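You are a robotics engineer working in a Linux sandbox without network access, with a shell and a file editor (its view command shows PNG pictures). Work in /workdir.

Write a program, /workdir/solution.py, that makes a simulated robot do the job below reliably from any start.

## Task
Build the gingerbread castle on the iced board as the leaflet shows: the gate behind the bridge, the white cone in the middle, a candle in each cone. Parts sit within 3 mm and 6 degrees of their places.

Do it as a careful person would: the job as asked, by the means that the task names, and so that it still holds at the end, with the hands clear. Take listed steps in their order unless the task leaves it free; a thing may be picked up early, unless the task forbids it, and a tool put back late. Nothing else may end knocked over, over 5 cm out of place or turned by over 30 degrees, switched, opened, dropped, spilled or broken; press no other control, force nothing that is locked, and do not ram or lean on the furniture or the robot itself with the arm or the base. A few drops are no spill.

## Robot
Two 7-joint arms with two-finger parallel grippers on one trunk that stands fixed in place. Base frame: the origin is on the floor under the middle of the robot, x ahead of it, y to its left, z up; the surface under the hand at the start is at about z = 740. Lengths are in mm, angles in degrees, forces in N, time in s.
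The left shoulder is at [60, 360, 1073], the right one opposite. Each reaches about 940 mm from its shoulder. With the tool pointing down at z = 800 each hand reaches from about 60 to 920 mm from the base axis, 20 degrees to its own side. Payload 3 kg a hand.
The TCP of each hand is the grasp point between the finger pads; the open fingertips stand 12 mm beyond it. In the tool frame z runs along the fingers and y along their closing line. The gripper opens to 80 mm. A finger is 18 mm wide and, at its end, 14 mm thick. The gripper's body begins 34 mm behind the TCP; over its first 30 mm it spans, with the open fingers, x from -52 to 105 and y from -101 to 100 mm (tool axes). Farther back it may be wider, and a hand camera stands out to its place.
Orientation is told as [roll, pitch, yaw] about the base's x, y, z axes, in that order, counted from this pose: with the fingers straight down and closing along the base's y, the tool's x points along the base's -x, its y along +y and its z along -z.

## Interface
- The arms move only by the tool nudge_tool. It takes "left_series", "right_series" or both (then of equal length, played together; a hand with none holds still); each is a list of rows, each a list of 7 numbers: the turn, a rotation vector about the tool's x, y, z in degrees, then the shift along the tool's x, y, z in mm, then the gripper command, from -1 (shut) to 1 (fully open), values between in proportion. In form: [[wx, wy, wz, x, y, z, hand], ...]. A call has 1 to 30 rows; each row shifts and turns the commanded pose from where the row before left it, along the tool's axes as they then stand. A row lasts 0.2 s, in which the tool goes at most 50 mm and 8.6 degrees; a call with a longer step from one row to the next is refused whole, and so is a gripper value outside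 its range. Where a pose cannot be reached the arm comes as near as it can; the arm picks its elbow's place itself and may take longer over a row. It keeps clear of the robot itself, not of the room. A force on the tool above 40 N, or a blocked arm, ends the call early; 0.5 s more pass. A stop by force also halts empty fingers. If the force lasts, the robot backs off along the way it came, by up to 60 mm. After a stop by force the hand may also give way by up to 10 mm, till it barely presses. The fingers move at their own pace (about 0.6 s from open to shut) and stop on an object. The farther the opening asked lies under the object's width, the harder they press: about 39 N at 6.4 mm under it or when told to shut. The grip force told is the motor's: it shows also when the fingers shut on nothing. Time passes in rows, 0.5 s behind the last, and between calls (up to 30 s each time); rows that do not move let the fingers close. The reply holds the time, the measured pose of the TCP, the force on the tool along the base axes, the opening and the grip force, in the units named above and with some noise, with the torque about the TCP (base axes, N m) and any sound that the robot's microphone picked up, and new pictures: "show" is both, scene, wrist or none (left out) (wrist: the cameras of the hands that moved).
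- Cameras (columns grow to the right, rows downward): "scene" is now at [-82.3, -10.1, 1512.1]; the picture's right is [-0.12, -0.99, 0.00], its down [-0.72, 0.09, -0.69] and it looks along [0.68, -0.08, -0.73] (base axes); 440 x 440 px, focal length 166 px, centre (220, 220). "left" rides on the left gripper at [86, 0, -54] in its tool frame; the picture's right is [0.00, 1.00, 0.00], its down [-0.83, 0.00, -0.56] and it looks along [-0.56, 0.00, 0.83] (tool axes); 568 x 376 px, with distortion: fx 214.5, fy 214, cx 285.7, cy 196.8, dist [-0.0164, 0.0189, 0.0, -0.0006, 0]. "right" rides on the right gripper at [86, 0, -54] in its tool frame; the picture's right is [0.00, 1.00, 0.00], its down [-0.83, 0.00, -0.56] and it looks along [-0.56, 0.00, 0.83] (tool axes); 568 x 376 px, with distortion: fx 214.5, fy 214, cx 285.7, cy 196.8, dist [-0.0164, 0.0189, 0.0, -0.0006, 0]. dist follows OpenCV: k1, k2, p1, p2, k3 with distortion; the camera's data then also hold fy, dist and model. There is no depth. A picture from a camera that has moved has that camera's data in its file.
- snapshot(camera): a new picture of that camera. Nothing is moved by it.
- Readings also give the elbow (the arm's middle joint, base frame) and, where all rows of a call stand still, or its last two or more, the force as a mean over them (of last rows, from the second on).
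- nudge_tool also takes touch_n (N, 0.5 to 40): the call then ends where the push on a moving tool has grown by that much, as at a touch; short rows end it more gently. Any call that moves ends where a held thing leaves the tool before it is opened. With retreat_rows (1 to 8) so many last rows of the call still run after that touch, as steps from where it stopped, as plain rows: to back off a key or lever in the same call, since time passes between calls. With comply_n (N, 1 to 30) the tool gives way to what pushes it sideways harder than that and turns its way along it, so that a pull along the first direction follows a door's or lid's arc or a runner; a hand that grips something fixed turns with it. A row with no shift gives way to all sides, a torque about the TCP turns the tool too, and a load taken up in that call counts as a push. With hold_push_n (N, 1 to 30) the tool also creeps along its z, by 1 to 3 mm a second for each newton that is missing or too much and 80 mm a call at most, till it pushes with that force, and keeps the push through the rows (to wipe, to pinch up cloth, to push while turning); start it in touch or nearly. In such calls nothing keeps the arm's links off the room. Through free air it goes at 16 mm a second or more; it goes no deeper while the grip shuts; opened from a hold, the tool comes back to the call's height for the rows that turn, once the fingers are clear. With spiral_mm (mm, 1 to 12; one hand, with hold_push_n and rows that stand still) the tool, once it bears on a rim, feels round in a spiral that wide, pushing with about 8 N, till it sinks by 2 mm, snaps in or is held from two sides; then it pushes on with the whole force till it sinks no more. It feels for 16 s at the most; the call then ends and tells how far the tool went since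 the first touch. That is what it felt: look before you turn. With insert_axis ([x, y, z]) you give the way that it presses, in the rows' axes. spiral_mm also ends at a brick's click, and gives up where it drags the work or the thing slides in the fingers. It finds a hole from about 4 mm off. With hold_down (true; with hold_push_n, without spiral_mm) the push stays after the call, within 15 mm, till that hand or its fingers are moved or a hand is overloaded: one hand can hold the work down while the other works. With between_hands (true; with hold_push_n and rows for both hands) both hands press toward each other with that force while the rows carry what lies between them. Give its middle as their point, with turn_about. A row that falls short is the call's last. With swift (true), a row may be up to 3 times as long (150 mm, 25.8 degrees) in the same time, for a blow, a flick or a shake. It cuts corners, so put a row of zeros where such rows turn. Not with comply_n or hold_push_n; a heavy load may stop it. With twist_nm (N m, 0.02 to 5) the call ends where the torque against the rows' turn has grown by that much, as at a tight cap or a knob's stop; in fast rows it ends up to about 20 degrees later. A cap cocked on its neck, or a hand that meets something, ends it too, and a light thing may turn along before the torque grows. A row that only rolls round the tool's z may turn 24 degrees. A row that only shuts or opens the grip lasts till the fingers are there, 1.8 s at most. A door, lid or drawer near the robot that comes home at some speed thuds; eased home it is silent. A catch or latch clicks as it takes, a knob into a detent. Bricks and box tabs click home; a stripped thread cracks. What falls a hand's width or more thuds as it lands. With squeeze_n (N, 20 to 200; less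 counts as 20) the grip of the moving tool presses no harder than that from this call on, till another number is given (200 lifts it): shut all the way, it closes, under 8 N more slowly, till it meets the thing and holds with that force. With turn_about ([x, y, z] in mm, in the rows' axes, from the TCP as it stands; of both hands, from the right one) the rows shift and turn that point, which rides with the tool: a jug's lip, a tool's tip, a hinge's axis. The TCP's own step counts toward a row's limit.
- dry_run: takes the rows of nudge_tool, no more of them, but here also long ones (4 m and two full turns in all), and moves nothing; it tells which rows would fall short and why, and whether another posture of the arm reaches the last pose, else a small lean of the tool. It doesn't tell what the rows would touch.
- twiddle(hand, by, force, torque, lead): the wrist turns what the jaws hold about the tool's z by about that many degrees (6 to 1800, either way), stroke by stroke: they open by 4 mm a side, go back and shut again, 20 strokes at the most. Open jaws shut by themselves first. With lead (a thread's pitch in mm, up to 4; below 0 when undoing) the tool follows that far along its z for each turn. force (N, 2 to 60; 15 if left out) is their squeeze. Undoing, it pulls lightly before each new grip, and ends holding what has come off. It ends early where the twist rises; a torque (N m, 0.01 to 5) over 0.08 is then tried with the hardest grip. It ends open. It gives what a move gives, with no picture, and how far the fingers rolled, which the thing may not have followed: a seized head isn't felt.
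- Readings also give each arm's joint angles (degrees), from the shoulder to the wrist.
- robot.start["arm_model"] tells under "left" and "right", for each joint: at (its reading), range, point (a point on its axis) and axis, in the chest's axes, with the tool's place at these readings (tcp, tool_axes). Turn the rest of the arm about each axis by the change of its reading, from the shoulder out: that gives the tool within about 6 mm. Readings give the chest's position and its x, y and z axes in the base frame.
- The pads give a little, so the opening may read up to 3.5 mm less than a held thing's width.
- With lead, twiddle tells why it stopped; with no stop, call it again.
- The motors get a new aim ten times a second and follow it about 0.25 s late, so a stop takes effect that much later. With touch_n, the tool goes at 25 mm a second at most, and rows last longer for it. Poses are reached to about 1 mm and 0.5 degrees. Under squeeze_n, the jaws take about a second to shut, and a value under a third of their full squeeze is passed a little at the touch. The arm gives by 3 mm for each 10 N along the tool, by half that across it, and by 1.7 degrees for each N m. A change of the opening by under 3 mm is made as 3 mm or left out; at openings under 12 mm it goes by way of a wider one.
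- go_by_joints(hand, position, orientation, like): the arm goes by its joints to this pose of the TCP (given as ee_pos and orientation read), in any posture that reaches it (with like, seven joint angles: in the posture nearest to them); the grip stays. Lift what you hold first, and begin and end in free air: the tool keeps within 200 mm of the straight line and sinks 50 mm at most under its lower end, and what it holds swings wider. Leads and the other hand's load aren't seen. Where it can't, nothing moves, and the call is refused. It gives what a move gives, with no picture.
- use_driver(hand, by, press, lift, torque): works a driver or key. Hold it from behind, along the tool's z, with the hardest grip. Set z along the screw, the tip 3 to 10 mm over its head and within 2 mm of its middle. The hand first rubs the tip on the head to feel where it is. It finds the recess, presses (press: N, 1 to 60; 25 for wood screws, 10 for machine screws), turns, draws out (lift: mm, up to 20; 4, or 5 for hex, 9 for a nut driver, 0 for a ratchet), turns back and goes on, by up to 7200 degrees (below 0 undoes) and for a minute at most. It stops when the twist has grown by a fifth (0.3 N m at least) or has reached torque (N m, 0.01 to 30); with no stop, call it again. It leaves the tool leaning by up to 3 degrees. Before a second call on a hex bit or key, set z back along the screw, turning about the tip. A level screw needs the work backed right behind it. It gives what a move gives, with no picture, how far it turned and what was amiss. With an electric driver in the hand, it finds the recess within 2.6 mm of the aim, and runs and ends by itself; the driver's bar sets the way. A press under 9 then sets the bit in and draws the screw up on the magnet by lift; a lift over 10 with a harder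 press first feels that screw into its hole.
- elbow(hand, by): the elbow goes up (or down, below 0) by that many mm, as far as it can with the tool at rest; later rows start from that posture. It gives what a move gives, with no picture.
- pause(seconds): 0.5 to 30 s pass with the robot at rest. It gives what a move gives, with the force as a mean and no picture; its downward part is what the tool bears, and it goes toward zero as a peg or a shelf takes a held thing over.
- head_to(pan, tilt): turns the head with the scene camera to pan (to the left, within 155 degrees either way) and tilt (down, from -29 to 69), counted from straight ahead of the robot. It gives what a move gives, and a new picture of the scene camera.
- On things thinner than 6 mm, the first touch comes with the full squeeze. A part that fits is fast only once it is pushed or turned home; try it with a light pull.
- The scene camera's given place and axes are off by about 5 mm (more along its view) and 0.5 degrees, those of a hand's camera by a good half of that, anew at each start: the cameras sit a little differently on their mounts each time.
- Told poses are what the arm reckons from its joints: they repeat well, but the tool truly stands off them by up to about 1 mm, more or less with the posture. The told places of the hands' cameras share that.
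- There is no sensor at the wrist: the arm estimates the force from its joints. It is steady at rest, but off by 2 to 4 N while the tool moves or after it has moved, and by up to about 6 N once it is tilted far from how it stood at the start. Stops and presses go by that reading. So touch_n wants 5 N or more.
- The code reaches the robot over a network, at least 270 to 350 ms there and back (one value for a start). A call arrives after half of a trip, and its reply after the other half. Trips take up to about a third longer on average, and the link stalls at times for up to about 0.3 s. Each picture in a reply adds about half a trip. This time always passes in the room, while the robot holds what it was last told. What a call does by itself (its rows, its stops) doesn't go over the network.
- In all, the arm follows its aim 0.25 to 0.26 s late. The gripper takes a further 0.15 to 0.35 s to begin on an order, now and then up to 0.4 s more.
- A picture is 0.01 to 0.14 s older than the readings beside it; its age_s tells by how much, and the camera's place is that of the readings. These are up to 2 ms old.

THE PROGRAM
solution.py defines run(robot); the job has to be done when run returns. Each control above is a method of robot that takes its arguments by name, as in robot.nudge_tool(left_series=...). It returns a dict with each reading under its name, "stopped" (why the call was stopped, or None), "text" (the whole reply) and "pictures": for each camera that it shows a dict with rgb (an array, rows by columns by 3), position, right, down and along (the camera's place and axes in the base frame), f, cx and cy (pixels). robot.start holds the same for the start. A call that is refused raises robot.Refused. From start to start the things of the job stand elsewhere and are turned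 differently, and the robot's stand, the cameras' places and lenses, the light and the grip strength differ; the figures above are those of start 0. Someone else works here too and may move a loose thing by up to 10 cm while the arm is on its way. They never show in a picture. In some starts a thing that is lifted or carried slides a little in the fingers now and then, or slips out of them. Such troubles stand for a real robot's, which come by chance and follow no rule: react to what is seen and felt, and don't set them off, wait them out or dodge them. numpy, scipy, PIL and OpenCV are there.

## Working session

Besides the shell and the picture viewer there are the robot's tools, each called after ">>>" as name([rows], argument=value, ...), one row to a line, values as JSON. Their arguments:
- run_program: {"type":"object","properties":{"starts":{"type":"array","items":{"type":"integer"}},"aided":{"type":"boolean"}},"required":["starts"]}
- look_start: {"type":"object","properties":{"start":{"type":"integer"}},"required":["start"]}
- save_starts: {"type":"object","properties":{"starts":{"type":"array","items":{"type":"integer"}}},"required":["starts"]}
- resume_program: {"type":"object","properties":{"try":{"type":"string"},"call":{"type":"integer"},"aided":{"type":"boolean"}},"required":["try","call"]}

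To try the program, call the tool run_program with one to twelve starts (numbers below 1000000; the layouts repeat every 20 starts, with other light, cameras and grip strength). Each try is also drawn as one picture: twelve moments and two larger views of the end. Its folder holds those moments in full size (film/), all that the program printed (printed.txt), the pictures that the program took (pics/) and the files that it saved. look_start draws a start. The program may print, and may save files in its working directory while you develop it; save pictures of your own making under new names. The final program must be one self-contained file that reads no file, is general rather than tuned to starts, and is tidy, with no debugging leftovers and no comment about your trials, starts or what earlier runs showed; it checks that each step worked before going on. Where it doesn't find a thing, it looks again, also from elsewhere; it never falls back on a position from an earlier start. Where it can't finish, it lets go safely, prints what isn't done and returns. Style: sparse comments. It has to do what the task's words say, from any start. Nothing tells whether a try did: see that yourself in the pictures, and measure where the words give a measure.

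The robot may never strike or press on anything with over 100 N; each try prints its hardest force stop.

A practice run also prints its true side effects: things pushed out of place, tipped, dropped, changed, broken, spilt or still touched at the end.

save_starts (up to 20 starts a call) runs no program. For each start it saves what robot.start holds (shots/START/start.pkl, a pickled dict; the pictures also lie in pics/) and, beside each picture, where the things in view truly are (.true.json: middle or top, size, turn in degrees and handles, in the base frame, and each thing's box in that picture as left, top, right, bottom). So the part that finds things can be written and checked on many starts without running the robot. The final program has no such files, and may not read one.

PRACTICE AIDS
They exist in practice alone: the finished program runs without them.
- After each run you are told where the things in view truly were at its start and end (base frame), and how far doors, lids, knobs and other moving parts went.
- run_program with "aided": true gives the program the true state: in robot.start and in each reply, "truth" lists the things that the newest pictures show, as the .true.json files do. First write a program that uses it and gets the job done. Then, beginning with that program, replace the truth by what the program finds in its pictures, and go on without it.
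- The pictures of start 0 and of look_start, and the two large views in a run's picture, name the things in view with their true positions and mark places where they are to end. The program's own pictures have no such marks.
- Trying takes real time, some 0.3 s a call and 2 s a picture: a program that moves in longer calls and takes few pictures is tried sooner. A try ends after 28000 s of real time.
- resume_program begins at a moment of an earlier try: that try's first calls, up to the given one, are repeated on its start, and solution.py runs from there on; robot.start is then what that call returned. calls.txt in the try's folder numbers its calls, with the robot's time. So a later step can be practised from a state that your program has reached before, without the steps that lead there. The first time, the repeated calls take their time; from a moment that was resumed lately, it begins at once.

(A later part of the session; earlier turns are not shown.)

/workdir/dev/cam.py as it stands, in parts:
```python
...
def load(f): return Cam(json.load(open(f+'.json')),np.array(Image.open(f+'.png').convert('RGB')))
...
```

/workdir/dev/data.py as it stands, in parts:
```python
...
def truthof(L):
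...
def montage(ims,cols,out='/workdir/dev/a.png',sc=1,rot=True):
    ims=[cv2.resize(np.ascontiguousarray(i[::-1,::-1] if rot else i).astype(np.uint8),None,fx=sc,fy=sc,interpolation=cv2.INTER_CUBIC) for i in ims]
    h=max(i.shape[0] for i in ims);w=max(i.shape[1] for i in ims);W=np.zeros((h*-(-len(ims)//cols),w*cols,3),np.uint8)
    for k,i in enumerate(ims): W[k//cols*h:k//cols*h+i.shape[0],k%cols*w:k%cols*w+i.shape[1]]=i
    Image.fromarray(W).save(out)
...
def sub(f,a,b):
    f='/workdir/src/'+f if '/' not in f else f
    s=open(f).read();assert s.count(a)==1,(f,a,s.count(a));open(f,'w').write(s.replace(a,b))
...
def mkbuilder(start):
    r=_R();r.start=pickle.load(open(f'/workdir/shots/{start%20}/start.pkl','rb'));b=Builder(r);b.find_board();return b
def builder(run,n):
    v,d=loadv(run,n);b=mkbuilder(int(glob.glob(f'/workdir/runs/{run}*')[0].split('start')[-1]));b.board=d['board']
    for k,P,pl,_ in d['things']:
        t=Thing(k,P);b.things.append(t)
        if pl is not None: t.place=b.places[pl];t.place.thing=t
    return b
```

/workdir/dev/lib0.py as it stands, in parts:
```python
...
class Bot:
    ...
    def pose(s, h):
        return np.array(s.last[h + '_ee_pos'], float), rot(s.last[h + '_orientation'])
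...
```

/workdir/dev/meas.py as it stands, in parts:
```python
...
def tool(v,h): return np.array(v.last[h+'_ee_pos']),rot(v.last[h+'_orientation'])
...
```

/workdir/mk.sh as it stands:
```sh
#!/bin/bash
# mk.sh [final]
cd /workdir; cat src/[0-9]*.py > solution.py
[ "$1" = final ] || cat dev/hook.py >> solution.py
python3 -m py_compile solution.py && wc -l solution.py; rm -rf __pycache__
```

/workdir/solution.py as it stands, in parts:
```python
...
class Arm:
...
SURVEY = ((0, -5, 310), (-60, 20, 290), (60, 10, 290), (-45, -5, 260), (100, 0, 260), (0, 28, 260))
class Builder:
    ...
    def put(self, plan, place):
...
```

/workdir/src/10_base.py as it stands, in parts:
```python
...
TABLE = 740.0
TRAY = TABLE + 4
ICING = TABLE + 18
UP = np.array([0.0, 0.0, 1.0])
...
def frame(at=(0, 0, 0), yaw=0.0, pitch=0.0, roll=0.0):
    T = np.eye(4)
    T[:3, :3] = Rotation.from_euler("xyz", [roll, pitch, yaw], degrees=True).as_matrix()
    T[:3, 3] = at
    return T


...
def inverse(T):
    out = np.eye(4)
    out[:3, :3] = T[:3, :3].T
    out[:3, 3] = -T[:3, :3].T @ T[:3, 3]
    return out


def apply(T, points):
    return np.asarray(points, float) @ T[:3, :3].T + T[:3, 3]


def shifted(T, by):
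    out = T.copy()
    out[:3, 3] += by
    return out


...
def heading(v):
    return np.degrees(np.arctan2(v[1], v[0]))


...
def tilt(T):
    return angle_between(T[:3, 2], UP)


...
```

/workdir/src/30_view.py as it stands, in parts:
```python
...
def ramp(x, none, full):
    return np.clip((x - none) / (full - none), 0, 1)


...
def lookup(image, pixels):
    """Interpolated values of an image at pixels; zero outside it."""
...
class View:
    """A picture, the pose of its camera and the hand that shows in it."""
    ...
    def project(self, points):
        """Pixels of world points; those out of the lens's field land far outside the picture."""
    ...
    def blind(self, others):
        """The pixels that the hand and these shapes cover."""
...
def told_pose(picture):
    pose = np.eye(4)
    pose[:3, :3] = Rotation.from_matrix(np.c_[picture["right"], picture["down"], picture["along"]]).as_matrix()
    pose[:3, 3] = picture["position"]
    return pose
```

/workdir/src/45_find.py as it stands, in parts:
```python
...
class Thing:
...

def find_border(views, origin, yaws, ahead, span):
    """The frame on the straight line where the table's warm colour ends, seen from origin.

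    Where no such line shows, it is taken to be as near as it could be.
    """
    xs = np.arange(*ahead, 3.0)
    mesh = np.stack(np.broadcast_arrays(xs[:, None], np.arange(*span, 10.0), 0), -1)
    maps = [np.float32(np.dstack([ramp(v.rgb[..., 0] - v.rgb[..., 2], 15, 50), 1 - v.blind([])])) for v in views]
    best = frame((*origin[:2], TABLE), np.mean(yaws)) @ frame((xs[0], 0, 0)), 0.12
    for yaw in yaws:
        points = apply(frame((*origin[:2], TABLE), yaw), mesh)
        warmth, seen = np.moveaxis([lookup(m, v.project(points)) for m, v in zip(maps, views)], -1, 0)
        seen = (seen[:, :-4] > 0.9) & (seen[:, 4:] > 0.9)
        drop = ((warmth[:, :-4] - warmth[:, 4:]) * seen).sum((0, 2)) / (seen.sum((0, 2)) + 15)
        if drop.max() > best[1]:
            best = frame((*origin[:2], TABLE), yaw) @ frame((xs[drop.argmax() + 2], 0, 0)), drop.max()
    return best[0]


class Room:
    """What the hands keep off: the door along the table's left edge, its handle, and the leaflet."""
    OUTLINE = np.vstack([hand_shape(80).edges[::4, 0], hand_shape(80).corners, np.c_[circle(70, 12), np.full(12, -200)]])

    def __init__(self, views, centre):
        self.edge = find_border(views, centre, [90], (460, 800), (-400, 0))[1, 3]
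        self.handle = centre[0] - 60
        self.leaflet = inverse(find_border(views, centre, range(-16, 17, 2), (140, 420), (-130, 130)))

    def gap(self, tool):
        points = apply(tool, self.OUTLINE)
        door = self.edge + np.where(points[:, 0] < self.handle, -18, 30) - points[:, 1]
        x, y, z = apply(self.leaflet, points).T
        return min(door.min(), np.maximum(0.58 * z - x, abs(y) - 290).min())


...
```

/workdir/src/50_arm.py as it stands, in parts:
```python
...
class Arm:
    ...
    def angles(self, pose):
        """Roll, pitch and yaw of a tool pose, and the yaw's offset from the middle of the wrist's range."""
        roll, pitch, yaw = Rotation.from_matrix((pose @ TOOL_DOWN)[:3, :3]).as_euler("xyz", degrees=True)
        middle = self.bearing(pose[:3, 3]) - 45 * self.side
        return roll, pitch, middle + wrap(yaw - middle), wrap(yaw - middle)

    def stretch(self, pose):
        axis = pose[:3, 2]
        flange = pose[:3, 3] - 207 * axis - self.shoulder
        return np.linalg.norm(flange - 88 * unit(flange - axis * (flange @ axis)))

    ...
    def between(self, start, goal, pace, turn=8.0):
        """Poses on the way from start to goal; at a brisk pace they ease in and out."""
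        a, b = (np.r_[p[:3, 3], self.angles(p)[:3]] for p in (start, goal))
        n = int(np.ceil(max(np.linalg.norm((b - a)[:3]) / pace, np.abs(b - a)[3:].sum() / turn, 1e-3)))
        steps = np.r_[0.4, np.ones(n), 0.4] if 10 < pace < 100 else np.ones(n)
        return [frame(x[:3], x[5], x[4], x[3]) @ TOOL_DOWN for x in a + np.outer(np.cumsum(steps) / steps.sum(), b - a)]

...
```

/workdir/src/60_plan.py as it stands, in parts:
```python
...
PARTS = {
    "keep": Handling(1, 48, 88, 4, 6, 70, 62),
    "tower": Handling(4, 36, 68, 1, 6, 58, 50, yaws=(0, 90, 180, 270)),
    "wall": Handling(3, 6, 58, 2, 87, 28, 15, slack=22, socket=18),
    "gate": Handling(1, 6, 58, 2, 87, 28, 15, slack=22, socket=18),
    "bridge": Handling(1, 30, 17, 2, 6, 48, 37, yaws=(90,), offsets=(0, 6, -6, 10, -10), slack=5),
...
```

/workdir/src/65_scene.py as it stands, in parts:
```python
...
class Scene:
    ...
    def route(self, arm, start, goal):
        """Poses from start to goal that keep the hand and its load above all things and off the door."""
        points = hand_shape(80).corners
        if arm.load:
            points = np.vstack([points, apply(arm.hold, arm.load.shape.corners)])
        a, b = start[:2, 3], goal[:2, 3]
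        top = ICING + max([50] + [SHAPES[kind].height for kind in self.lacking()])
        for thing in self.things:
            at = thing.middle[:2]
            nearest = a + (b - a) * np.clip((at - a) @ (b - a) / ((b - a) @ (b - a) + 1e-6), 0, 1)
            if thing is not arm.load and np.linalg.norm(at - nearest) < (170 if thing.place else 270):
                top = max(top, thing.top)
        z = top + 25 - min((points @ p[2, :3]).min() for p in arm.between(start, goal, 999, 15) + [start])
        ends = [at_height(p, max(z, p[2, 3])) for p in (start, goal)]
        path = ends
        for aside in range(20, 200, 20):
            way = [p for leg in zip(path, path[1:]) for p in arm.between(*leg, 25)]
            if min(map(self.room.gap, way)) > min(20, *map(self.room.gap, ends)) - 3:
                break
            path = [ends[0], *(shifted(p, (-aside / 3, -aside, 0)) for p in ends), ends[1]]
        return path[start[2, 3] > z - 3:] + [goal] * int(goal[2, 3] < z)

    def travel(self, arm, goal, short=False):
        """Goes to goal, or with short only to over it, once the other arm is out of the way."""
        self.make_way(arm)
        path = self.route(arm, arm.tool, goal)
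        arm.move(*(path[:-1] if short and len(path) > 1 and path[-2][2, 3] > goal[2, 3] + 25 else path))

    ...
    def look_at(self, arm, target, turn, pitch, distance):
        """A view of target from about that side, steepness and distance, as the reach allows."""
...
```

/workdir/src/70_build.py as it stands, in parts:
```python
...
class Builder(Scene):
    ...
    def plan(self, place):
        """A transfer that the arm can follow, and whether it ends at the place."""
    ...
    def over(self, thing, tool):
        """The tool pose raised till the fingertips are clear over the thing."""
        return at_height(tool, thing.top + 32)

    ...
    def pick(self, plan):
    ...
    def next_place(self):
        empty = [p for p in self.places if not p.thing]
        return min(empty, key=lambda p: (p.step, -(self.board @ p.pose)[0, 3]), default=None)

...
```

```bash
cd /workdir && cat > dev/plansim.py <<'E'
exec(open('/workdir/dev/data.py').read())
import json,time
def layout(s):
    T=[]
    for c in ('scene','left','right'): T+=json.load(open(f'/workdir/shots/{s}/pics/000_{c}.true.json'))['things']
    return truthof([(0,0,{'truth':T})])
ref=builder('009_start0',14).things;K0=frame(ref[9].pose[:3,3],-93);P0=[t for t in ref if t.kind=='wall']
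def sim(s,mod=None):
    L=layout(s);b=mkbuilder(s);b.board=[P for k,P in L if k=='board'][0];K=[P for k,P in L if k=='keep'][0]
    pan=[(k,P) for k,P in L if k in('wall','gate')];pan0=[t.pose for t in ref if t.kind in('wall','gate')]
    R0=frame(np.mean([p[:3,3] for p in pan0],0),-95);R=frame(np.mean([p[:3,3] for k,p in pan],0),heading(pan[0][1][:,0]))
    b.things=[Thing(k,P) for k,P in pan]+[Thing(t.kind,(R@inverse(R0) if t.kind=='candle' else K@inverse(K0))@t.pose) for t in ref if t.kind not in('wall','gate')]
    found=[t for t in b.things if t.kind not in('wall','gate','candle')]
    (x,y),size,yaw=cv2.minAreaRect(np.float32([t.pose[:2,3] for t in found]));steps=np.linspace(-.5,.5,7)
    b.spots=apply(frame((x,y,TRAY),yaw),[(i*size[0],j*size[1],0) for i in steps for j in steps])
    if mod: mod(b)
    st=dict(gap=99,stretch=0,rows=0,turn=0)
    def move(self,*path,pace=45):
        for g in path:
            for p in self.between(self.tool,g,pace): st['gap']=min(st['gap'],b.room.gap(p));st['stretch']=max(st['stretch'],self.stretch(p));st['rows']+=1;st['turn']=max(st['turn'],abs(self.angles(p)[3]))
            self.tool=g
        if self.load: self.load.pose=self.tool@self.hold
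    Arm.move=move;Arm.can_follow=lambda *a:True;Arm.look=lambda s:None
    for arm in b.arms:
        for turn in (60,0,-60): b.look_at(arm,b.centre,turn,-5 if abs(turn)>20 else -15,240)
        for side in SURVEY: b.look_at(arm,b.centre+(0,315*arm.side,0),*side)
    out=[];t0=time.time()
    try:
      while place:=b.next_place():
        p,d=b.plan(place);a=p.arm;th=p.thing;th.pose=p.pick.pose
        b.travel(a,b.over(th,p.pick.tool));a.tool=p.pick.tool;a.load,a.hold=th,inverse(a.tool)@th.pose
        b.travel(a,shifted(p.put.tool,UP*(14+PARTS[th.kind].entry)));a.load=None;th.pose=p.put.pose;a.tool=b.over(th,p.put.tool)
        if d: th.place=place;place.thing=th
        out.append(('' if d else '*')+th.kind[0]+a.name[0].upper()+('%.0f'%p.cost if p.cost>3 else '')+('/%d'%(180-tilt(p.put.tool)+.5) if tilt(p.put.tool)<175 else ''))
    except Trouble as e: out.append(str(e))
    print(s,' '.join(out),{k:int(v) for k,v in st.items()},'%.0fs'%(time.time()-t0))
if __name__=='__main__':
    for s in map(int,sys.argv[1:] or range(20)): sim(s)
E
python3 dev/plansim.py
```

```text
Traceback (most recent call last):
  File "/workdir/dev/plansim.py", line 38, in <module>
    for s in map(int,sys.argv[1:] or range(20)): sim(s)
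                                                 ~~~^^^
  File "/workdir/dev/plansim.py", line 25, in sim
    for turn in (60,0,-60): b.look_at(arm,b.centre,turn,-5 if abs(turn)>20 else -15,240)
                            ~~~~~~~~~^^^^^^^^^^^^^^^^^^^^^^^^^^^^^^^^^^^^^^^^^^^^^^^^^^^
  File "/workdir/src/65_scene.py", line 89, in look_at
    pose = at_height(pose, max(p[2, 3] for p in self.route(arm, pose, pose)))
                                                ~~~~~~~~~~^^^^^^^^^^^^^^^^^
  File "/workdir/src/65_scene.py", line 67, in route
    return path[start[2, 3] > z - 3:] + [goal] * int(goal[2, 3] < z)
           ~~~~^^^^^^^^^^^^^^^^^^^^^^
TypeError: slice indices must be integers or None or have an __index__ method
```

```bash
cd /workdir && python3 - <<'E'
exec(open('/workdir/dev/data.py').read())
sub('65_scene.py','''        return path[start[2, 3] > z - 3:] + [goal] * int(goal[2, 3] < z)''','''        return (path if start[2, 3] < z - 3 else path[1:]) + ([goal] if goal[2, 3] < z else [])''')
sub('65_scene.py','top = ICING + max([50] +','top = TRAY + max([64] +')
E
python3 dev/plansim.py
```

```text
0 kL tR tL tL tL wR7 wR7 wR7 gR7 bL19/20 pR pR pL pL wL cR cR cR cR cR {'gap': 31, 'stretch': 688, 'rows': 1133, 'turn': 150} 6s
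1 kL tR tR tL tL wR7 wR7 wR7 gR7 bL18/20 pR pR pR pL wL cR cR cR cR cR {'gap': 17, 'stretch': 667, 'rows': 1148, 'turn': 150} 6s
2 kL tL tR5/10 tL tL wR7 wR7 wR7 gR7 bL18/20 pL pR pL pL wL cL cR cR cR cR {'gap': 37, 'stretch': 685, 'rows': 1147, 'turn': 150} 5s
3 kL tR tL tL tL wR7 wR7 gR7 wR7 bL18/20 pR pR pL pL wL cR cR cR cR cR {'gap': 18, 'stretch': 661, 'rows': 1137, 'turn': 150} 5s
4 kL tR4/10 tL tL tL wR7 wR7 wR7 gR7 bL19/20 pR pR pL pL wL cR cR cR cR cR {'gap': 27, 'stretch': 675, 'rows': 1141, 'turn': 150} 5s
5 kL tR tL tL tL wR7 wR7 wR9 gR7 bR18/20 pR pR pR pL wL cR cR cR cR cR {'gap': 21, 'stretch': 681, 'rows': 1110, 'turn': 150} 6s
6 kL tL tL tL tL wR7 wR7 wR8 gR7 bL18/20 pL pL pL pL wL cR cR cR cR cR {'gap': 23, 'stretch': 644, 'rows': 1115, 'turn': 151} 6s
7 kL tL tR tL tL wR7 wR7 wR22/20 gR8 bR19/20 pR pR pL pL wL cR cR cR cR cR {'gap': 10, 'stretch': 672, 'rows': 1139, 'turn': 151} 6s
8 kL tL tL tL tL wR7 wR7 wR7 gR7 bL18/20 pL pL pL pL wL cL cR cR cR cR {'gap': -2, 'stretch': 675, 'rows': 1066, 'turn': 151} 6s
9 kL tL tL tL tL wR7 wR7 wR7 gR7 bL19/20 pL pL pL pL wL cR cR cR cR cR {'gap': 51, 'stretch': 678, 'rows': 1078, 'turn': 151} 5s
10 kL tL3/10 tL tL tL wR7 wR7 wR7 gR7 bL19/20 pR pL pL pL wL cR cR3/10 cR cR cR {'gap': 30, 'stretch': 685, 'rows': 1129, 'turn': 150} 5s
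11 kL tL tR tL tL wR7 wR7 wR7 gR7 bL19/20 pL pR pR pL wL cR cR cR cR cR {'gap': 31, 'stretch': 670, 'rows': 1145, 'turn': 151} 6s
12 kL tL tL tL tL wR7 wR7 wR8 gR7 bL19/20 pL pL pL pL wL cL cL cL cR cR {'gap': 31, 'stretch': 656, 'rows': 1064, 'turn': 151} 6s
13 kL tL tL3/10 tL tL wR7 wR7 wR7 gR7 bL18/20 pL pR pL pL wL cL cR cR cR cR {'gap': 36, 'stretch': 691, 'rows': 1118, 'turn': 150} 6s
14 *kL kR tR tR9/10 *tL tR tL4/10 wR8 wR7 wR8 gR7 bR18/20 pR pR pR pL4/10 wR cR cR3/10 cR cR cR {'gap': 31, 'stretch': 701, 'rows': 1238, 'turn': 149} 6s
15 kL tL4/10 tL17/20 tL tL wR7 wR7 wR7 gR7 bL18/20 pR pR pL pL wL cR cR cR cR cR {'gap': 31, 'stretch': 687, 'rows': 1124, 'turn': 150} 6s
16 kL tL tL tL tL wL7 wR8 wR7 gR7 bL19/20 pL pL pL pL wL cL cL cL cL cR {'gap': 43, 'stretch': 681, 'rows': 1072, 'turn': 145} 6s
17 kL8/10 tR19/20 tL16/20 tL7/10 tL wR11 wR7 wR9 gR7 bL19/20 pR4/10 pR5/10 pL6/10 pL wL7/10 cR4/10 cR6/10 cR cR cR {'gap': 21, 'stretch': 699, 'rows': 1183, 'turn': 150} 5s
18 kL tR tL tL tL wR7 wR7 wR9 gR7 bL19/20 pR pR pL pL wL cR cR cR cR cR {'gap': 18, 'stretch': 687, 'rows': 1129, 'turn': 150} 6s
19 kL tL tL tL tL wR7 wR8 there is no way to bring a wall to its place {'gap': 34, 'stretch': 683, 'rows': 573, 'turn': 150} 1s
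```

```bash
cd /workdir && python3 - <<'E'
exec(open('/workdir/dev/data.py').read())
s=open('src/45_find.py').read();a=s.index('def find_border');b=s.index('class Room')
s=s[:a]+'''def find_border(views, origin, yaws, ahead, across):
    """The frame on the middle of a straight stretch, 420 long, where the table's warm colour ends.

    It is sought ahead of origin in the directions yaws; where none shows, it is taken to be as near as can be.
    """
    mesh = np.stack(np.broadcast_arrays(np.arange(*ahead, 3.0)[:, None], np.arange(*across, 10.0), 0), -1)
    maps = [np.float32(np.dstack([ramp(v.rgb[..., 0] - v.rgb[..., 2], 15, 50), 1 - v.blind([])])) for v in views]
    best = frame((*origin[:2], TABLE), np.mean(yaws)) @ frame(mesh[0].mean(0)), 0.12
    for yaw in yaws:
        axes = frame((*origin[:2], TABLE), yaw)
        warmth, seen = np.moveaxis([lookup(m, v.project(apply(axes, mesh))) for m, v in zip(maps, views)], -1, 0)
        seen = (seen[:, :-4] > 0.9) & (seen[:, 4:] > 0.9)
        drop, count = (ndimage.uniform_filter1d(1.0 * a.sum(0), 42, mode="constant")
                       for a in ((warmth[:, :-4] - warmth[:, 4:]) * seen, seen))
        clear = drop / (count + 0.7)
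        i, j = np.unravel_index(clear.argmax(), clear.shape)
        if clear[i, j] > best[1]:
            best = axes @ frame(mesh[i + 2, j]), clear[i, j]
    return best[0]


'''+s[b:]
open('src/45_find.py','w').write(s)
sub('45_find.py','(460, 800), (-400, 0))','(460, 800), (-420, 0))')
sub('45_find.py','(140, 420), (-130, 130))','(140, 420), (-330, 330))')
sub('45_find.py','abs(y) - 290','abs(y) - 235')
E
cat > dev/t.py <<'E'
exec(open('/workdir/dev/data.py').read())
ims=[]
for s in range(20):
    b=mkbuilder(s);p=b.robot.start['pictures']['scene'];v=View(p,told_pose(p));xs,ys=np.arange(1200,299,-4.),np.arange(650,-551,-4.)
    P=np.stack([*np.meshgrid(xs,ys,indexing='ij'),np.full((len(xs),len(ys)),740)],-1);im=lookup(v.rgb,v.project(P)).astype(np.uint8).copy()
    for T in (frame((700,b.room.edge,0),90),inverse(b.room.leaflet)):
        q=apply(T,[(0,-235,0),(0,235,0)]);cv2.line(im,*[(int((650-a[1])/4),int((1200-a[0])/4)) for a in q],(255,0,0),2)
    ims.append(im)
montage(ims,5,rot=False)
E
python3 dev/t.py; python3 dev/plansim.py 7 15 17 19
```

```text
7 kL tL tR tL tL wR7 wR7 wR7 gR7 bR19/20 pR pR pL pL wL cR cR cR cR cR {'gap': 30, 'stretch': 672, 'rows': 1133, 'turn': 151} 6s
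15 kL tL4/10 tL17/20 tL tL wR7 wR7 wR7 gR7 bL18/20 pR pR pL pL wL cR cR cR cR cR {'gap': 31, 'stretch': 687, 'rows': 1124, 'turn': 150} 5s
17 kL8/10 tR19/20 tL16/20 tL7/10 tL wR11 wR7 wR9 gR7 bL19/20 pR4/10 pR5/10 pL6/10 pL wL7/10 cR4/10 cR6/10 cR cR cR {'gap': 21, 'stretch': 699, 'rows': 1183, 'turn': 150} 5s
19 kL tL tL tL tL wR7 wR8 wR8 gR7 bL18/20 pL pL pL pL wL cL cL cL cL cR {'gap': 24, 'stretch': 688, 'rows': 1093, 'turn': 150} 5s
```

View /workdir/dev/a.png

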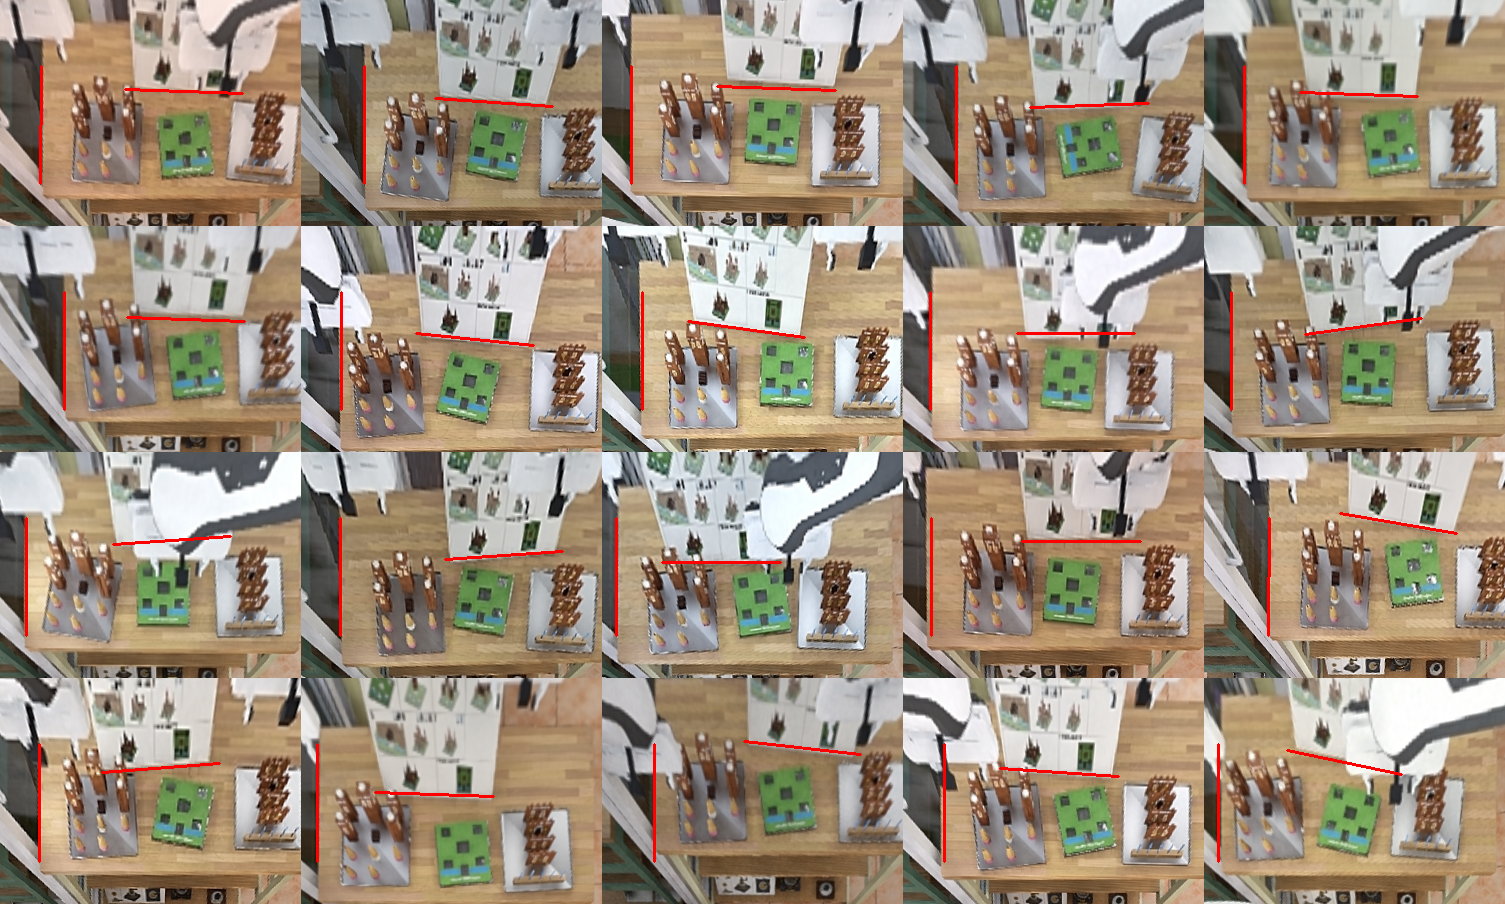

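```bash
cd /workdir && ./mk.sh
```

```text
1452 solution.py
```

>>> run_program(starts=[20,23,34,37,39,36,28], aided=true)

```text
start 20: the program ran to its end; ended at 875 s after 404 calls; force stops 0; side effects: none; picture: runs/010_start20/film.png
truly, at the start (base frame, mm): iced cake board middle [608.0, -86.0, 749.0], turned -85.0 degrees; big gingerbread tower middle [736.0, 219.0, 800.0], turned -93.0 degrees; grooved gingerbread tower middle [740.0, 309.0, 790.0], turned -93.0 degrees; grooved gingerbread tower middle [732.0, 129.0, 790.0], turned -93.0 degrees; grooved gingerbread tower middle [660.0, 312.0, 790.0], turned -3.0 degrees; grooved gingerbread tower middle [652.0, 133.0, 790.0], turned 87.0 degrees; gingerbread gate panel middle [685.0, -400.0, 777.0], turned -95.0 degrees; gingerbread window panel middle [743.0, -406.0, 777.0], turned -95.0 degrees; gingerbread window panel middle [628.0, -395.0, 777.0], turned -95.0 degrees; gingerbread window panel middle [570.0, -390.0, 777.0], turned -95.0 degrees; pink wafer cone middle [583.0, 316.0, 769.0], turned -93.0 degrees; birthday candle middle [512.0, -304.0, 772.0], turned -95.0 degrees; pink wafer cone middle [575.0, 136.0, 769.0], turned -93.0 degrees; birthday candle middle [508.0, -344.0, 772.0], turned -95.0 degrees; pink wafer cone middle [510.0, 319.0, 769.0], turned -93.0 degrees; birthday candle middle [504.0, -384.0, 772.0], turned -95.0 degrees
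truly, at the end (base frame, mm): iced cake board middle [608.0, -86.0, 749.0], turned -85.0 degrees; big gingerbread tower middle [631.0, -83.0, 808.0], turned -85.0 degrees; grooved gingerbread tower middle [687.0, -16.0, 798.0], turned -175.0 degrees; grooved gingerbread tower middle [564.0, -27.0, 798.0], turned -84.0 degrees; grooved gingerbread tower middle [574.0, -150.0, 798.0], turned 4.0 degrees; grooved gingerbread tower middle [698.0, -141.0, 798.0], turned 95.0 degrees; gingerbread gate panel middle [570.0, -88.0, 791.0], turned -85.0 degrees; gingerbread window panel middle [626.0, -22.0, 791.0], turned -176.0 degrees; gingerbread window panel middle [635.0, -146.0, 791.0], turned -175.0 degrees; gingerbread window panel middle [692.0, -77.0, 791.0], turned -85.0 degrees; pink wafer cone middle [574.0, -151.0, 862.0], turned -132.0 degrees; pink wafer cone middle [687.0, -17.0, 862.0], turned -108.0 degrees; birthday candle middle [687.0, -17.0, 901.0], turned -62.0 degrees; pink wafer cone middle [563.0, -27.0, 862.0], turned -133.0 degrees; birthday candle middle [574.0, -151.0, 901.0], turned -77.0 degrees; pink wafer cone middle [698.0, -140.0, 862.0], turned -149.0 degrees
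the pink cone is not where it was
calls [383, 123] clock 875.0 cpu 40

start 23: the program ran to its end; ended at 168 s after 75 calls; force stops 0; side effects: none; picture: runs/010_start23/film.png
truly, at the start (base frame, mm): iced cake board middle [612.0, -91.0, 749.0], turned -170.0 degrees; big gingerbread tower middle [678.0, 227.0, 800.0], turned -87.0 degrees; grooved gingerbread tower middle [674.0, 316.0, 790.0], turned -87.0 degrees; grooved gingerbread tower middle [682.0, 137.0, 790.0], turned -87.0 degrees; grooved gingerbread tower middle [594.0, 313.0, 790.0], turned 3.0 degrees; grooved gingerbread tower middle [602.0, 133.0, 790.0], turned 93.0 degrees; gingerbread gate panel middle [626.0, -425.0, 777.0], turned -98.0 degrees; gingerbread window panel middle [684.0, -433.0, 777.0], turned -98.0 degrees; gingerbread window panel middle [569.0, -417.0, 777.0], turned -98.0 degrees; gingerbread window panel middle [511.0, -409.0, 777.0], turned -98.0 degrees; pink wafer cone middle [517.0, 309.0, 769.0], turned -87.0 degrees; birthday candle middle [457.0, -321.0, 772.0], turned -98.0 degrees; pink wafer cone middle [525.0, 129.0, 769.0], turned -87.0 degrees; birthday candle middle [452.0, -361.0, 772.0], turned -98.0 degrees; pink wafer cone middle [444.0, 306.0, 769.0], turned -87.0 degrees; birthday candle middle [446.0, -400.0, 772.0], turned -98.0 degrees
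truly, at the end (base frame, mm): iced cake board middle [612.0, -91.0, 749.0], turned -170.0 degrees; big gingerbread tower middle [616.0, -113.0, 808.0], turned -80.0 degrees; grooved gingerbread tower middle [674.0, 316.0, 790.0], turned -87.0 degrees; grooved gingerbread tower middle [682.0, 137.0, 790.0], turned -87.0 degrees; grooved gingerbread tower middle [594.0, 313.0, 790.0], turned 3.0 degrees; grooved gingerbread tower middle [688.0, -164.0, 798.0], turned 100.0 degrees; gingerbread gate panel middle [626.0, -425.0, 777.0], turned -98.0 degrees; gingerbread window panel middle [684.0, -433.0, 777.0], turned -98.0 degrees; gingerbread window panel middle [569.0, -417.0, 777.0], turned -98.0 degrees; gingerbread window panel middle [511.0, -409.0, 777.0], turned -98.0 degrees; pink wafer cone middle [517.0, 309.0, 769.0], turned -87.0 degrees; birthday candle middle [457.0, -321.0, 772.0], turned -98.0 degrees; pink wafer cone middle [525.0, 129.0, 769.0], turned -87.0 degrees; birthday candle middle [452.0, -361.0, 772.0], turned -98.0 degrees; pink wafer cone middle [444.0, 306.0, 769.0], turned -87.0 degrees; birthday candle middle [446.0, -400.0, 772.0], turned -98.0 degrees
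the hand met something on its way to the keep
the left arm was stopped: stopped in row 2 (left hand): the arm was blocked (forearm on something outside); the commanded pose is now the measured one
the left arm was stopped: stopped in row 17 (left hand): the arm was blocked (forearm on something outside); the commanded pose is now the measured one
the left arm was stopped: stopped in row 3 (left hand): the arm was blocked (forearm on something outside); the commanded pose is now the measured one
the left arm was stopped: stopped in row 3 (left hand): the arm was blocked (forearm on something outside); the commanded pose is now the measured one
Not done: too much went wrong
calls [68, 23] clock 168.3 cpu 13

start 34: the program ran to its end; ended at 864 s after 400 calls; force stops 0; side effects: none; picture: runs/010_start34/film.png
truly, at the start (base frame, mm): iced cake board middle [713.0, -189.0, 749.0], turned -83.0 degrees; big gingerbread tower middle [769.0, 117.0, 800.0], turned -92.0 degrees; grooved gingerbread tower middle [773.0, 207.0, 790.0], turned -92.0 degrees; grooved gingerbread tower middle [765.0, 27.0, 790.0], turned -92.0 degrees; grooved gingerbread tower middle [693.0, 210.0, 790.0], turned -2.0 degrees; grooved gingerbread tower middle [685.0, 30.0, 790.0], turned 88.0 degrees; gingerbread gate panel middle [720.0, -490.0, 777.0], turned -91.0 degrees; gingerbread window panel middle [778.0, -491.0, 777.0], turned -91.0 degrees; gingerbread window panel middle [662.0, -489.0, 777.0], turned -91.0 degrees; gingerbread window panel middle [604.0, -489.0, 777.0], turned -91.0 degrees; pink wafer cone middle [616.0, 214.0, 769.0], turned -92.0 degrees; birthday candle middle [539.0, -408.0, 772.0], turned -91.0 degrees; pink wafer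 cone middle [608.0, 34.0, 769.0], turned -92.0 degrees; birthday candle middle [539.0, -448.0, 772.0], turned -91.0 degrees; pink wafer cone middle [543.0, 217.0, 769.0], turned -92.0 degrees; birthday candle middle [538.0, -488.0, 772.0], turned -91.0 degrees
truly, at the end (base frame, mm): iced cake board middle [713.0, -189.0, 749.0], turned -83.0 degrees; big gingerbread tower middle [734.0, -186.0, 808.0], turned -83.0 degrees; grooved gingerbread tower middle [681.0, -255.0, 798.0], turned 6.0 degrees; grooved gingerbread tower middle [789.0, -117.0, 798.0], turned -173.0 degrees; grooved gingerbread tower middle [666.0, -132.0, 798.0], turned -83.0 degrees; grooved gingerbread tower middle [804.0, -240.0, 798.0], turned 96.0 degrees; gingerbread gate panel middle [674.0, -194.0, 791.0], turned -83.0 degrees; gingerbread window panel middle [796.0, -177.0, 791.0], turned -83.0 degrees; gingerbread window panel middle [743.0, -246.0, 791.0], turned -173.0 degrees; gingerbread window panel middle [728.0, -124.0, 791.0], turned -173.0 degrees; pink wafer cone middle [666.0, -132.0, 862.0], turned -71.0 degrees; birthday candle middle [539.0, -408.0, 772.0], turned -91.0 degrees; pink wafer cone middle [804.0, -240.0, 862.0], turned -115.0 degrees; birthday candle middle [539.0, -448.0, 772.0], turned -91.0 degrees; pink wafer cone middle [788.0, -117.0, 862.0], turned -146.0 degrees; birthday candle middle [538.0, -488.0, 772.0], turned -91.0 degrees
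a bridge is not where it was
there is no way to bring a bridge to its place
there is no way to bring a bridge to its place
there is no way to bring a bridge to its place
there is no way to bring a bridge to its place
Not done: too much went wrong
calls [384, 133] clock 864.0 cpu 39

start 37: the program ran to its end; ended at 904 s after 420 calls; force stops 0; side effects: none; picture: runs/010_start37/film.png
truly, at the start (base frame, mm): iced cake board middle [709.0, -93.0, 749.0], turned -83.0 degrees; big gingerbread tower middle [820.0, 212.0, 800.0], turned -88.0 degrees; grooved gingerbread tower middle [816.0, 302.0, 790.0], turned -88.0 degrees; grooved gingerbread tower middle [824.0, 122.0, 790.0], turned -88.0 degrees; grooved gingerbread tower middle [736.0, 298.0, 790.0], turned 2.0 degrees; grooved gingerbread tower middle [744.0, 118.0, 790.0], turned 92.0 degrees; gingerbread gate panel middle [768.0, -432.0, 777.0], turned -89.0 degrees; gingerbread window panel middle [826.0, -431.0, 777.0], turned -89.0 degrees; gingerbread window panel middle [710.0, -433.0, 777.0], turned -89.0 degrees; gingerbread window panel middle [652.0, -434.0, 777.0], turned -89.0 degrees; pink wafer cone middle [659.0, 295.0, 769.0], turned -88.0 degrees; birthday candle middle [585.0, -355.0, 772.0], turned -89.0 degrees; pink wafer cone middle [667.0, 115.0, 769.0], turned -88.0 degrees; birthday candle middle [586.0, -395.0, 772.0], turned -89.0 degrees; pink wafer cone middle [587.0, 292.0, 769.0], turned -88.0 degrees; birthday candle middle [586.0, -435.0, 772.0], turned -89.0 degrees
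truly, at the end (base frame, mm): iced cake board middle [709.0, -93.0, 749.0], turned -83.0 degrees; big gingerbread tower middle [731.0, -90.0, 808.0], turned -83.0 degrees; grooved gingerbread tower middle [662.0, -36.0, 798.0], turned -82.0 degrees; grooved gingerbread tower middle [784.0, -21.0, 798.0], turned -172.0 degrees; grooved gingerbread tower middle [677.0, -159.0, 798.0], turned 8.0 degrees; grooved gingerbread tower middle [800.0, -144.0, 798.0], turned 97.0 degrees; gingerbread gate panel middle [669.0, -96.0, 791.0], turned -82.0 degrees; gingerbread window panel middle [723.0, -28.0, 791.0], turned -173.0 degrees; gingerbread window panel middle [791.0, -83.0, 791.0], turned -83.0 degrees; gingerbread window panel middle [739.0, -151.0, 791.0], turned -173.0 degrees; pink wafer cone middle [678.0, -160.0, 862.0], turned -81.0 degrees; birthday candle middle [800.0, -143.0, 901.0], turned -96.0 degrees; pink wafer cone middle [800.0, -143.0, 862.0], turned -111.0 degrees; birthday candle middle [678.0, -160.0, 901.0], turned -66.0 degrees; pink wafer cone middle [661.0, -37.0, 862.0], turned -126.0 degrees; birthday candle middle [586.0, -435.0, 772.0], turned -89.0 degrees
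a candle is not where it was
a bridge is not where it was
there is no way to bring a bridge to its place
there is no way to bring a bridge to its place
there is no way to bring a bridge to its place
Not done: too much went wrong
calls [402, 137] clock 903.5 cpu 41

start 39: the program ran to its end; ended at 814 s after 394 calls; force stops 0; side effects: none; picture: runs/010_start39/film.png
truly, at the start (base frame, mm): iced cake board middle [613.0, 76.0, 749.0], turned -103.0 degrees; big gingerbread tower middle [734.0, 398.0, 800.0], turned -88.0 degrees; grooved gingerbread tower middle [731.0, 488.0, 790.0], turned -88.0 degrees; grooved gingerbread tower middle [737.0, 308.0, 790.0], turned -88.0 degrees; grooved gingerbread tower middle [651.0, 485.0, 790.0], turned 2.0 degrees; grooved gingerbread tower middle [657.0, 305.0, 790.0], turned 92.0 degrees; gingerbread gate panel middle [689.0, -236.0, 777.0], turned -94.0 degrees; gingerbread window panel middle [747.0, -240.0, 777.0], turned -94.0 degrees; gingerbread window panel middle [632.0, -232.0, 777.0], turned -94.0 degrees; gingerbread window panel middle [574.0, -228.0, 777.0], turned -94.0 degrees; pink wafer cone middle [574.0, 483.0, 769.0], turned -88.0 degrees; birthday candle middle [514.0, -143.0, 772.0], turned -94.0 degrees; pink wafer cone middle [580.0, 303.0, 769.0], turned -88.0 degrees; birthday candle middle [511.0, -183.0, 772.0], turned -94.0 degrees; pink wafer cone middle [501.0, 480.0, 769.0], turned -88.0 degrees; birthday candle middle [508.0, -223.0, 772.0], turned -94.0 degrees
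truly, at the end (base frame, mm): iced cake board middle [613.0, 76.0, 749.0], turned -103.0 degrees; big gingerbread tower middle [635.0, 71.0, 808.0], turned 167.0 degrees; grooved gingerbread tower middle [561.0, 25.0, 798.0], turned -13.0 degrees; grooved gingerbread tower middle [709.0, 118.0, 798.0], turned 167.0 degrees; grooved gingerbread tower middle [588.0, 145.0, 798.0], turned -102.0 degrees; grooved gingerbread tower middle [682.0, -3.0, 798.0], turned 77.0 degrees; gingerbread gate panel middle [574.0, 84.0, 791.0], turned -103.0 degrees; gingerbread window panel middle [623.0, 11.0, 791.0], turned -12.0 degrees; gingerbread window panel middle [648.0, 132.0, 791.0], turned -13.0 degrees; gingerbread window panel middle [695.0, 59.0, 791.0], turned -103.0 degrees; pink wafer cone middle [588.0, 145.0, 862.0], turned -129.0 degrees; birthday candle middle [708.0, 118.0, 901.0], turned -78.0 degrees; pink wafer cone middle [708.0, 118.0, 862.0], turned -116.0 degrees; birthday candle middle [682.0, -3.0, 901.0], turned -81.0 degrees; pink wafer cone middle [560.0, 24.0, 862.0], turned 139.0 degrees; birthday candle middle [588.0, 146.0, 901.0], turned -78.0 degrees
calls [374, 119] clock 814.1 cpu 40

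start 36: the program ran to its end; ended at 331 s after 161 calls; force stops 6, the hardest at 52 N; side effects: gb tower1 is still touched; picture: runs/010_start36/film.png
truly, at the start (base frame, mm): iced cake board middle [500.0, 10.0, 749.0], turned -85.0 degrees; big gingerbread tower middle [647.0, 354.0, 800.0], turned -90.0 degrees; grooved gingerbread tower middle [648.0, 444.0, 790.0], turned -90.0 degrees; grooved gingerbread tower middle [647.0, 264.0, 790.0], turned -90.0 degrees; grooved gingerbread tower middle [568.0, 445.0, 790.0], turned 0.0 degrees; grooved gingerbread tower middle [567.0, 265.0, 790.0], turned 90.0 degrees; gingerbread gate panel middle [578.0, -274.0, 777.0], turned -87.0 degrees; gingerbread window panel middle [636.0, -271.0, 777.0], turned -87.0 degrees; gingerbread window panel middle [520.0, -278.0, 777.0], turned -87.0 degrees; gingerbread window panel middle [462.0, -281.0, 777.0], turned -87.0 degrees; pink wafer cone middle [491.0, 445.0, 769.0], turned -90.0 degrees; birthday candle middle [392.0, -205.0, 772.0], turned -87.0 degrees; pink wafer cone middle [490.0, 265.0, 769.0], turned -90.0 degrees; birthday candle middle [394.0, -245.0, 772.0], turned -87.0 degrees; pink wafer cone middle [418.0, 446.0, 769.0], turned -90.0 degrees; birthday candle middle [397.0, -285.0, 772.0], turned -87.0 degrees
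truly, at the end (base frame, mm): iced cake board middle [501.0, 10.0, 749.0], turned -85.0 degrees; big gingerbread tower middle [523.0, 12.0, 808.0], turned -85.0 degrees; grooved gingerbread tower middle [579.0, 80.0, 798.0], turned -175.0 degrees; grooved gingerbread tower middle [649.0, 263.0, 790.0], turned -91.0 degrees; grooved gingerbread tower middle [467.0, -55.0, 798.0], turned 5.0 degrees; grooved gingerbread tower middle [590.0, -44.0, 798.0], turned 95.0 degrees; gingerbread gate panel middle [578.0, -274.0, 777.0], turned -87.0 degrees; gingerbread window panel middle [636.0, -271.0, 777.0], turned -87.0 degrees; gingerbread window panel middle [520.0, -278.0, 777.0], turned -87.0 degrees; gingerbread window panel middle [462.0, -281.0, 777.0], turned -87.0 degrees; pink wafer cone middle [492.0, 445.0, 769.0], turned -90.0 degrees; birthday candle middle [392.0, -205.0, 772.0], turned -87.0 degrees; pink wafer cone middle [490.0, 265.0, 769.0], turned -90.0 degrees; birthday candle middle [394.0, -245.0, 772.0], turned -87.0 degrees; pink wafer cone middle [419.0, 446.0, 769.0], turned -90.0 degrees; birthday candle middle [397.0, -285.0, 772.0], turned -87.0 degrees
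the left arm was stopped: stopped in row 3 (left hand): the force on the tool passed its limit at 44 N (the readings are from after the stop); the commanded pose is now the measured one
the left arm was stopped: stopped in row 3 (left hand): the force on the tool passed its limit at 52 N (the readings are from after the stop); the commanded pose is now the measured one
the left arm was stopped: stopped in row 3 (left hand): the force on the tool passed its limit at 44 N (the readings are from after the stop); the commanded pose is now the measured one
the left arm was stopped: stopped in row 3 (left hand): the force on the tool passed its limit at 49 N (the readings are from after the stop); the commanded pose is now the measured one
the left arm was stopped: stopped in row 3 (left hand): the force on the tool passed its limit at 46 N (the readings are from after the stop); the commanded pose is now the measured one
Not done: too much went wrong
calls [155, 54] clock 331.2 cpu 21

start 28: the program ran to its end; ended at 826 s after 397 calls; force stops 0; side effects: none; picture: runs/010_start28/film.png
truly, at the start (base frame, mm): iced cake board middle [595.0, -15.0, 749.0], turned -96.0 degrees; big gingerbread tower middle [668.0, 282.0, 800.0], turned -90.0 degrees; grooved gingerbread tower middle [668.0, 372.0, 790.0], turned -90.0 degrees; grooved gingerbread tower middle [668.0, 192.0, 790.0], turned -90.0 degrees; grooved gingerbread tower middle [588.0, 372.0, 790.0], turned 0.0 degrees; grooved gingerbread tower middle [588.0, 192.0, 790.0], turned 90.0 degrees; gingerbread gate panel middle [613.0, -296.0, 777.0], turned -92.0 degrees; gingerbread window panel middle [671.0, -299.0, 777.0], turned -92.0 degrees; gingerbread window panel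 middle [555.0, -294.0, 777.0], turned -92.0 degrees; gingerbread window panel middle [497.0, -292.0, 777.0], turned -92.0 degrees; pink wafer cone middle [511.0, 373.0, 769.0], turned -90.0 degrees; pink wafer cone middle [511.0, 193.0, 769.0], turned -90.0 degrees; pink wafer cone middle [438.0, 373.0, 769.0], turned -90.0 degrees; pink wafer cone middle [438.0, 283.0, 769.0], turned -90.0 degrees; white wafer cone middle [511.0, 283.0, 769.0], turned -90.0 degrees; chocolate bridge middle [588.0, 282.0, 752.0], turned -90.0 degrees
truly, at the end (base frame, mm): iced cake board middle [595.0, -15.0, 749.0], turned -96.0 degrees; big gingerbread tower middle [617.0, -18.0, 808.0], turned -96.0 degrees; grooved gingerbread tower middle [685.0, 38.0, 798.0], turned 174.0 degrees; grooved gingerbread tower middle [562.0, 51.0, 798.0], turned -95.0 degrees; grooved gingerbread tower middle [549.0, -73.0, 798.0], turned -7.0 degrees; grooved gingerbread tower middle [672.0, -86.0, 798.0], turned 84.0 degrees; gingerbread gate panel middle [556.0, -12.0, 791.0], turned -96.0 degrees; gingerbread window panel middle [611.0, -80.0, 791.0], turned 173.0 degrees; gingerbread window panel middle [623.0, 44.0, 791.0], turned 174.0 degrees; gingerbread window panel middle [678.0, -25.0, 791.0], turned -96.0 degrees; pink wafer cone middle [562.0, 50.0, 862.0], turned -126.0 degrees; birthday candle middle [617.0, -19.0, 921.0], turned -67.0 degrees; pink wafer cone middle [548.0, -73.0, 862.0], turned -112.0 degrees; birthday candle middle [671.0, -86.0, 901.0], turned -81.0 degrees; pink wafer cone middle [685.0, 37.0, 862.0], turned -111.0 degrees; birthday candle middle [562.0, 50.0, 901.0], turned -67.0 degrees
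calls [376, 121] clock 826.0 cpu 40
```

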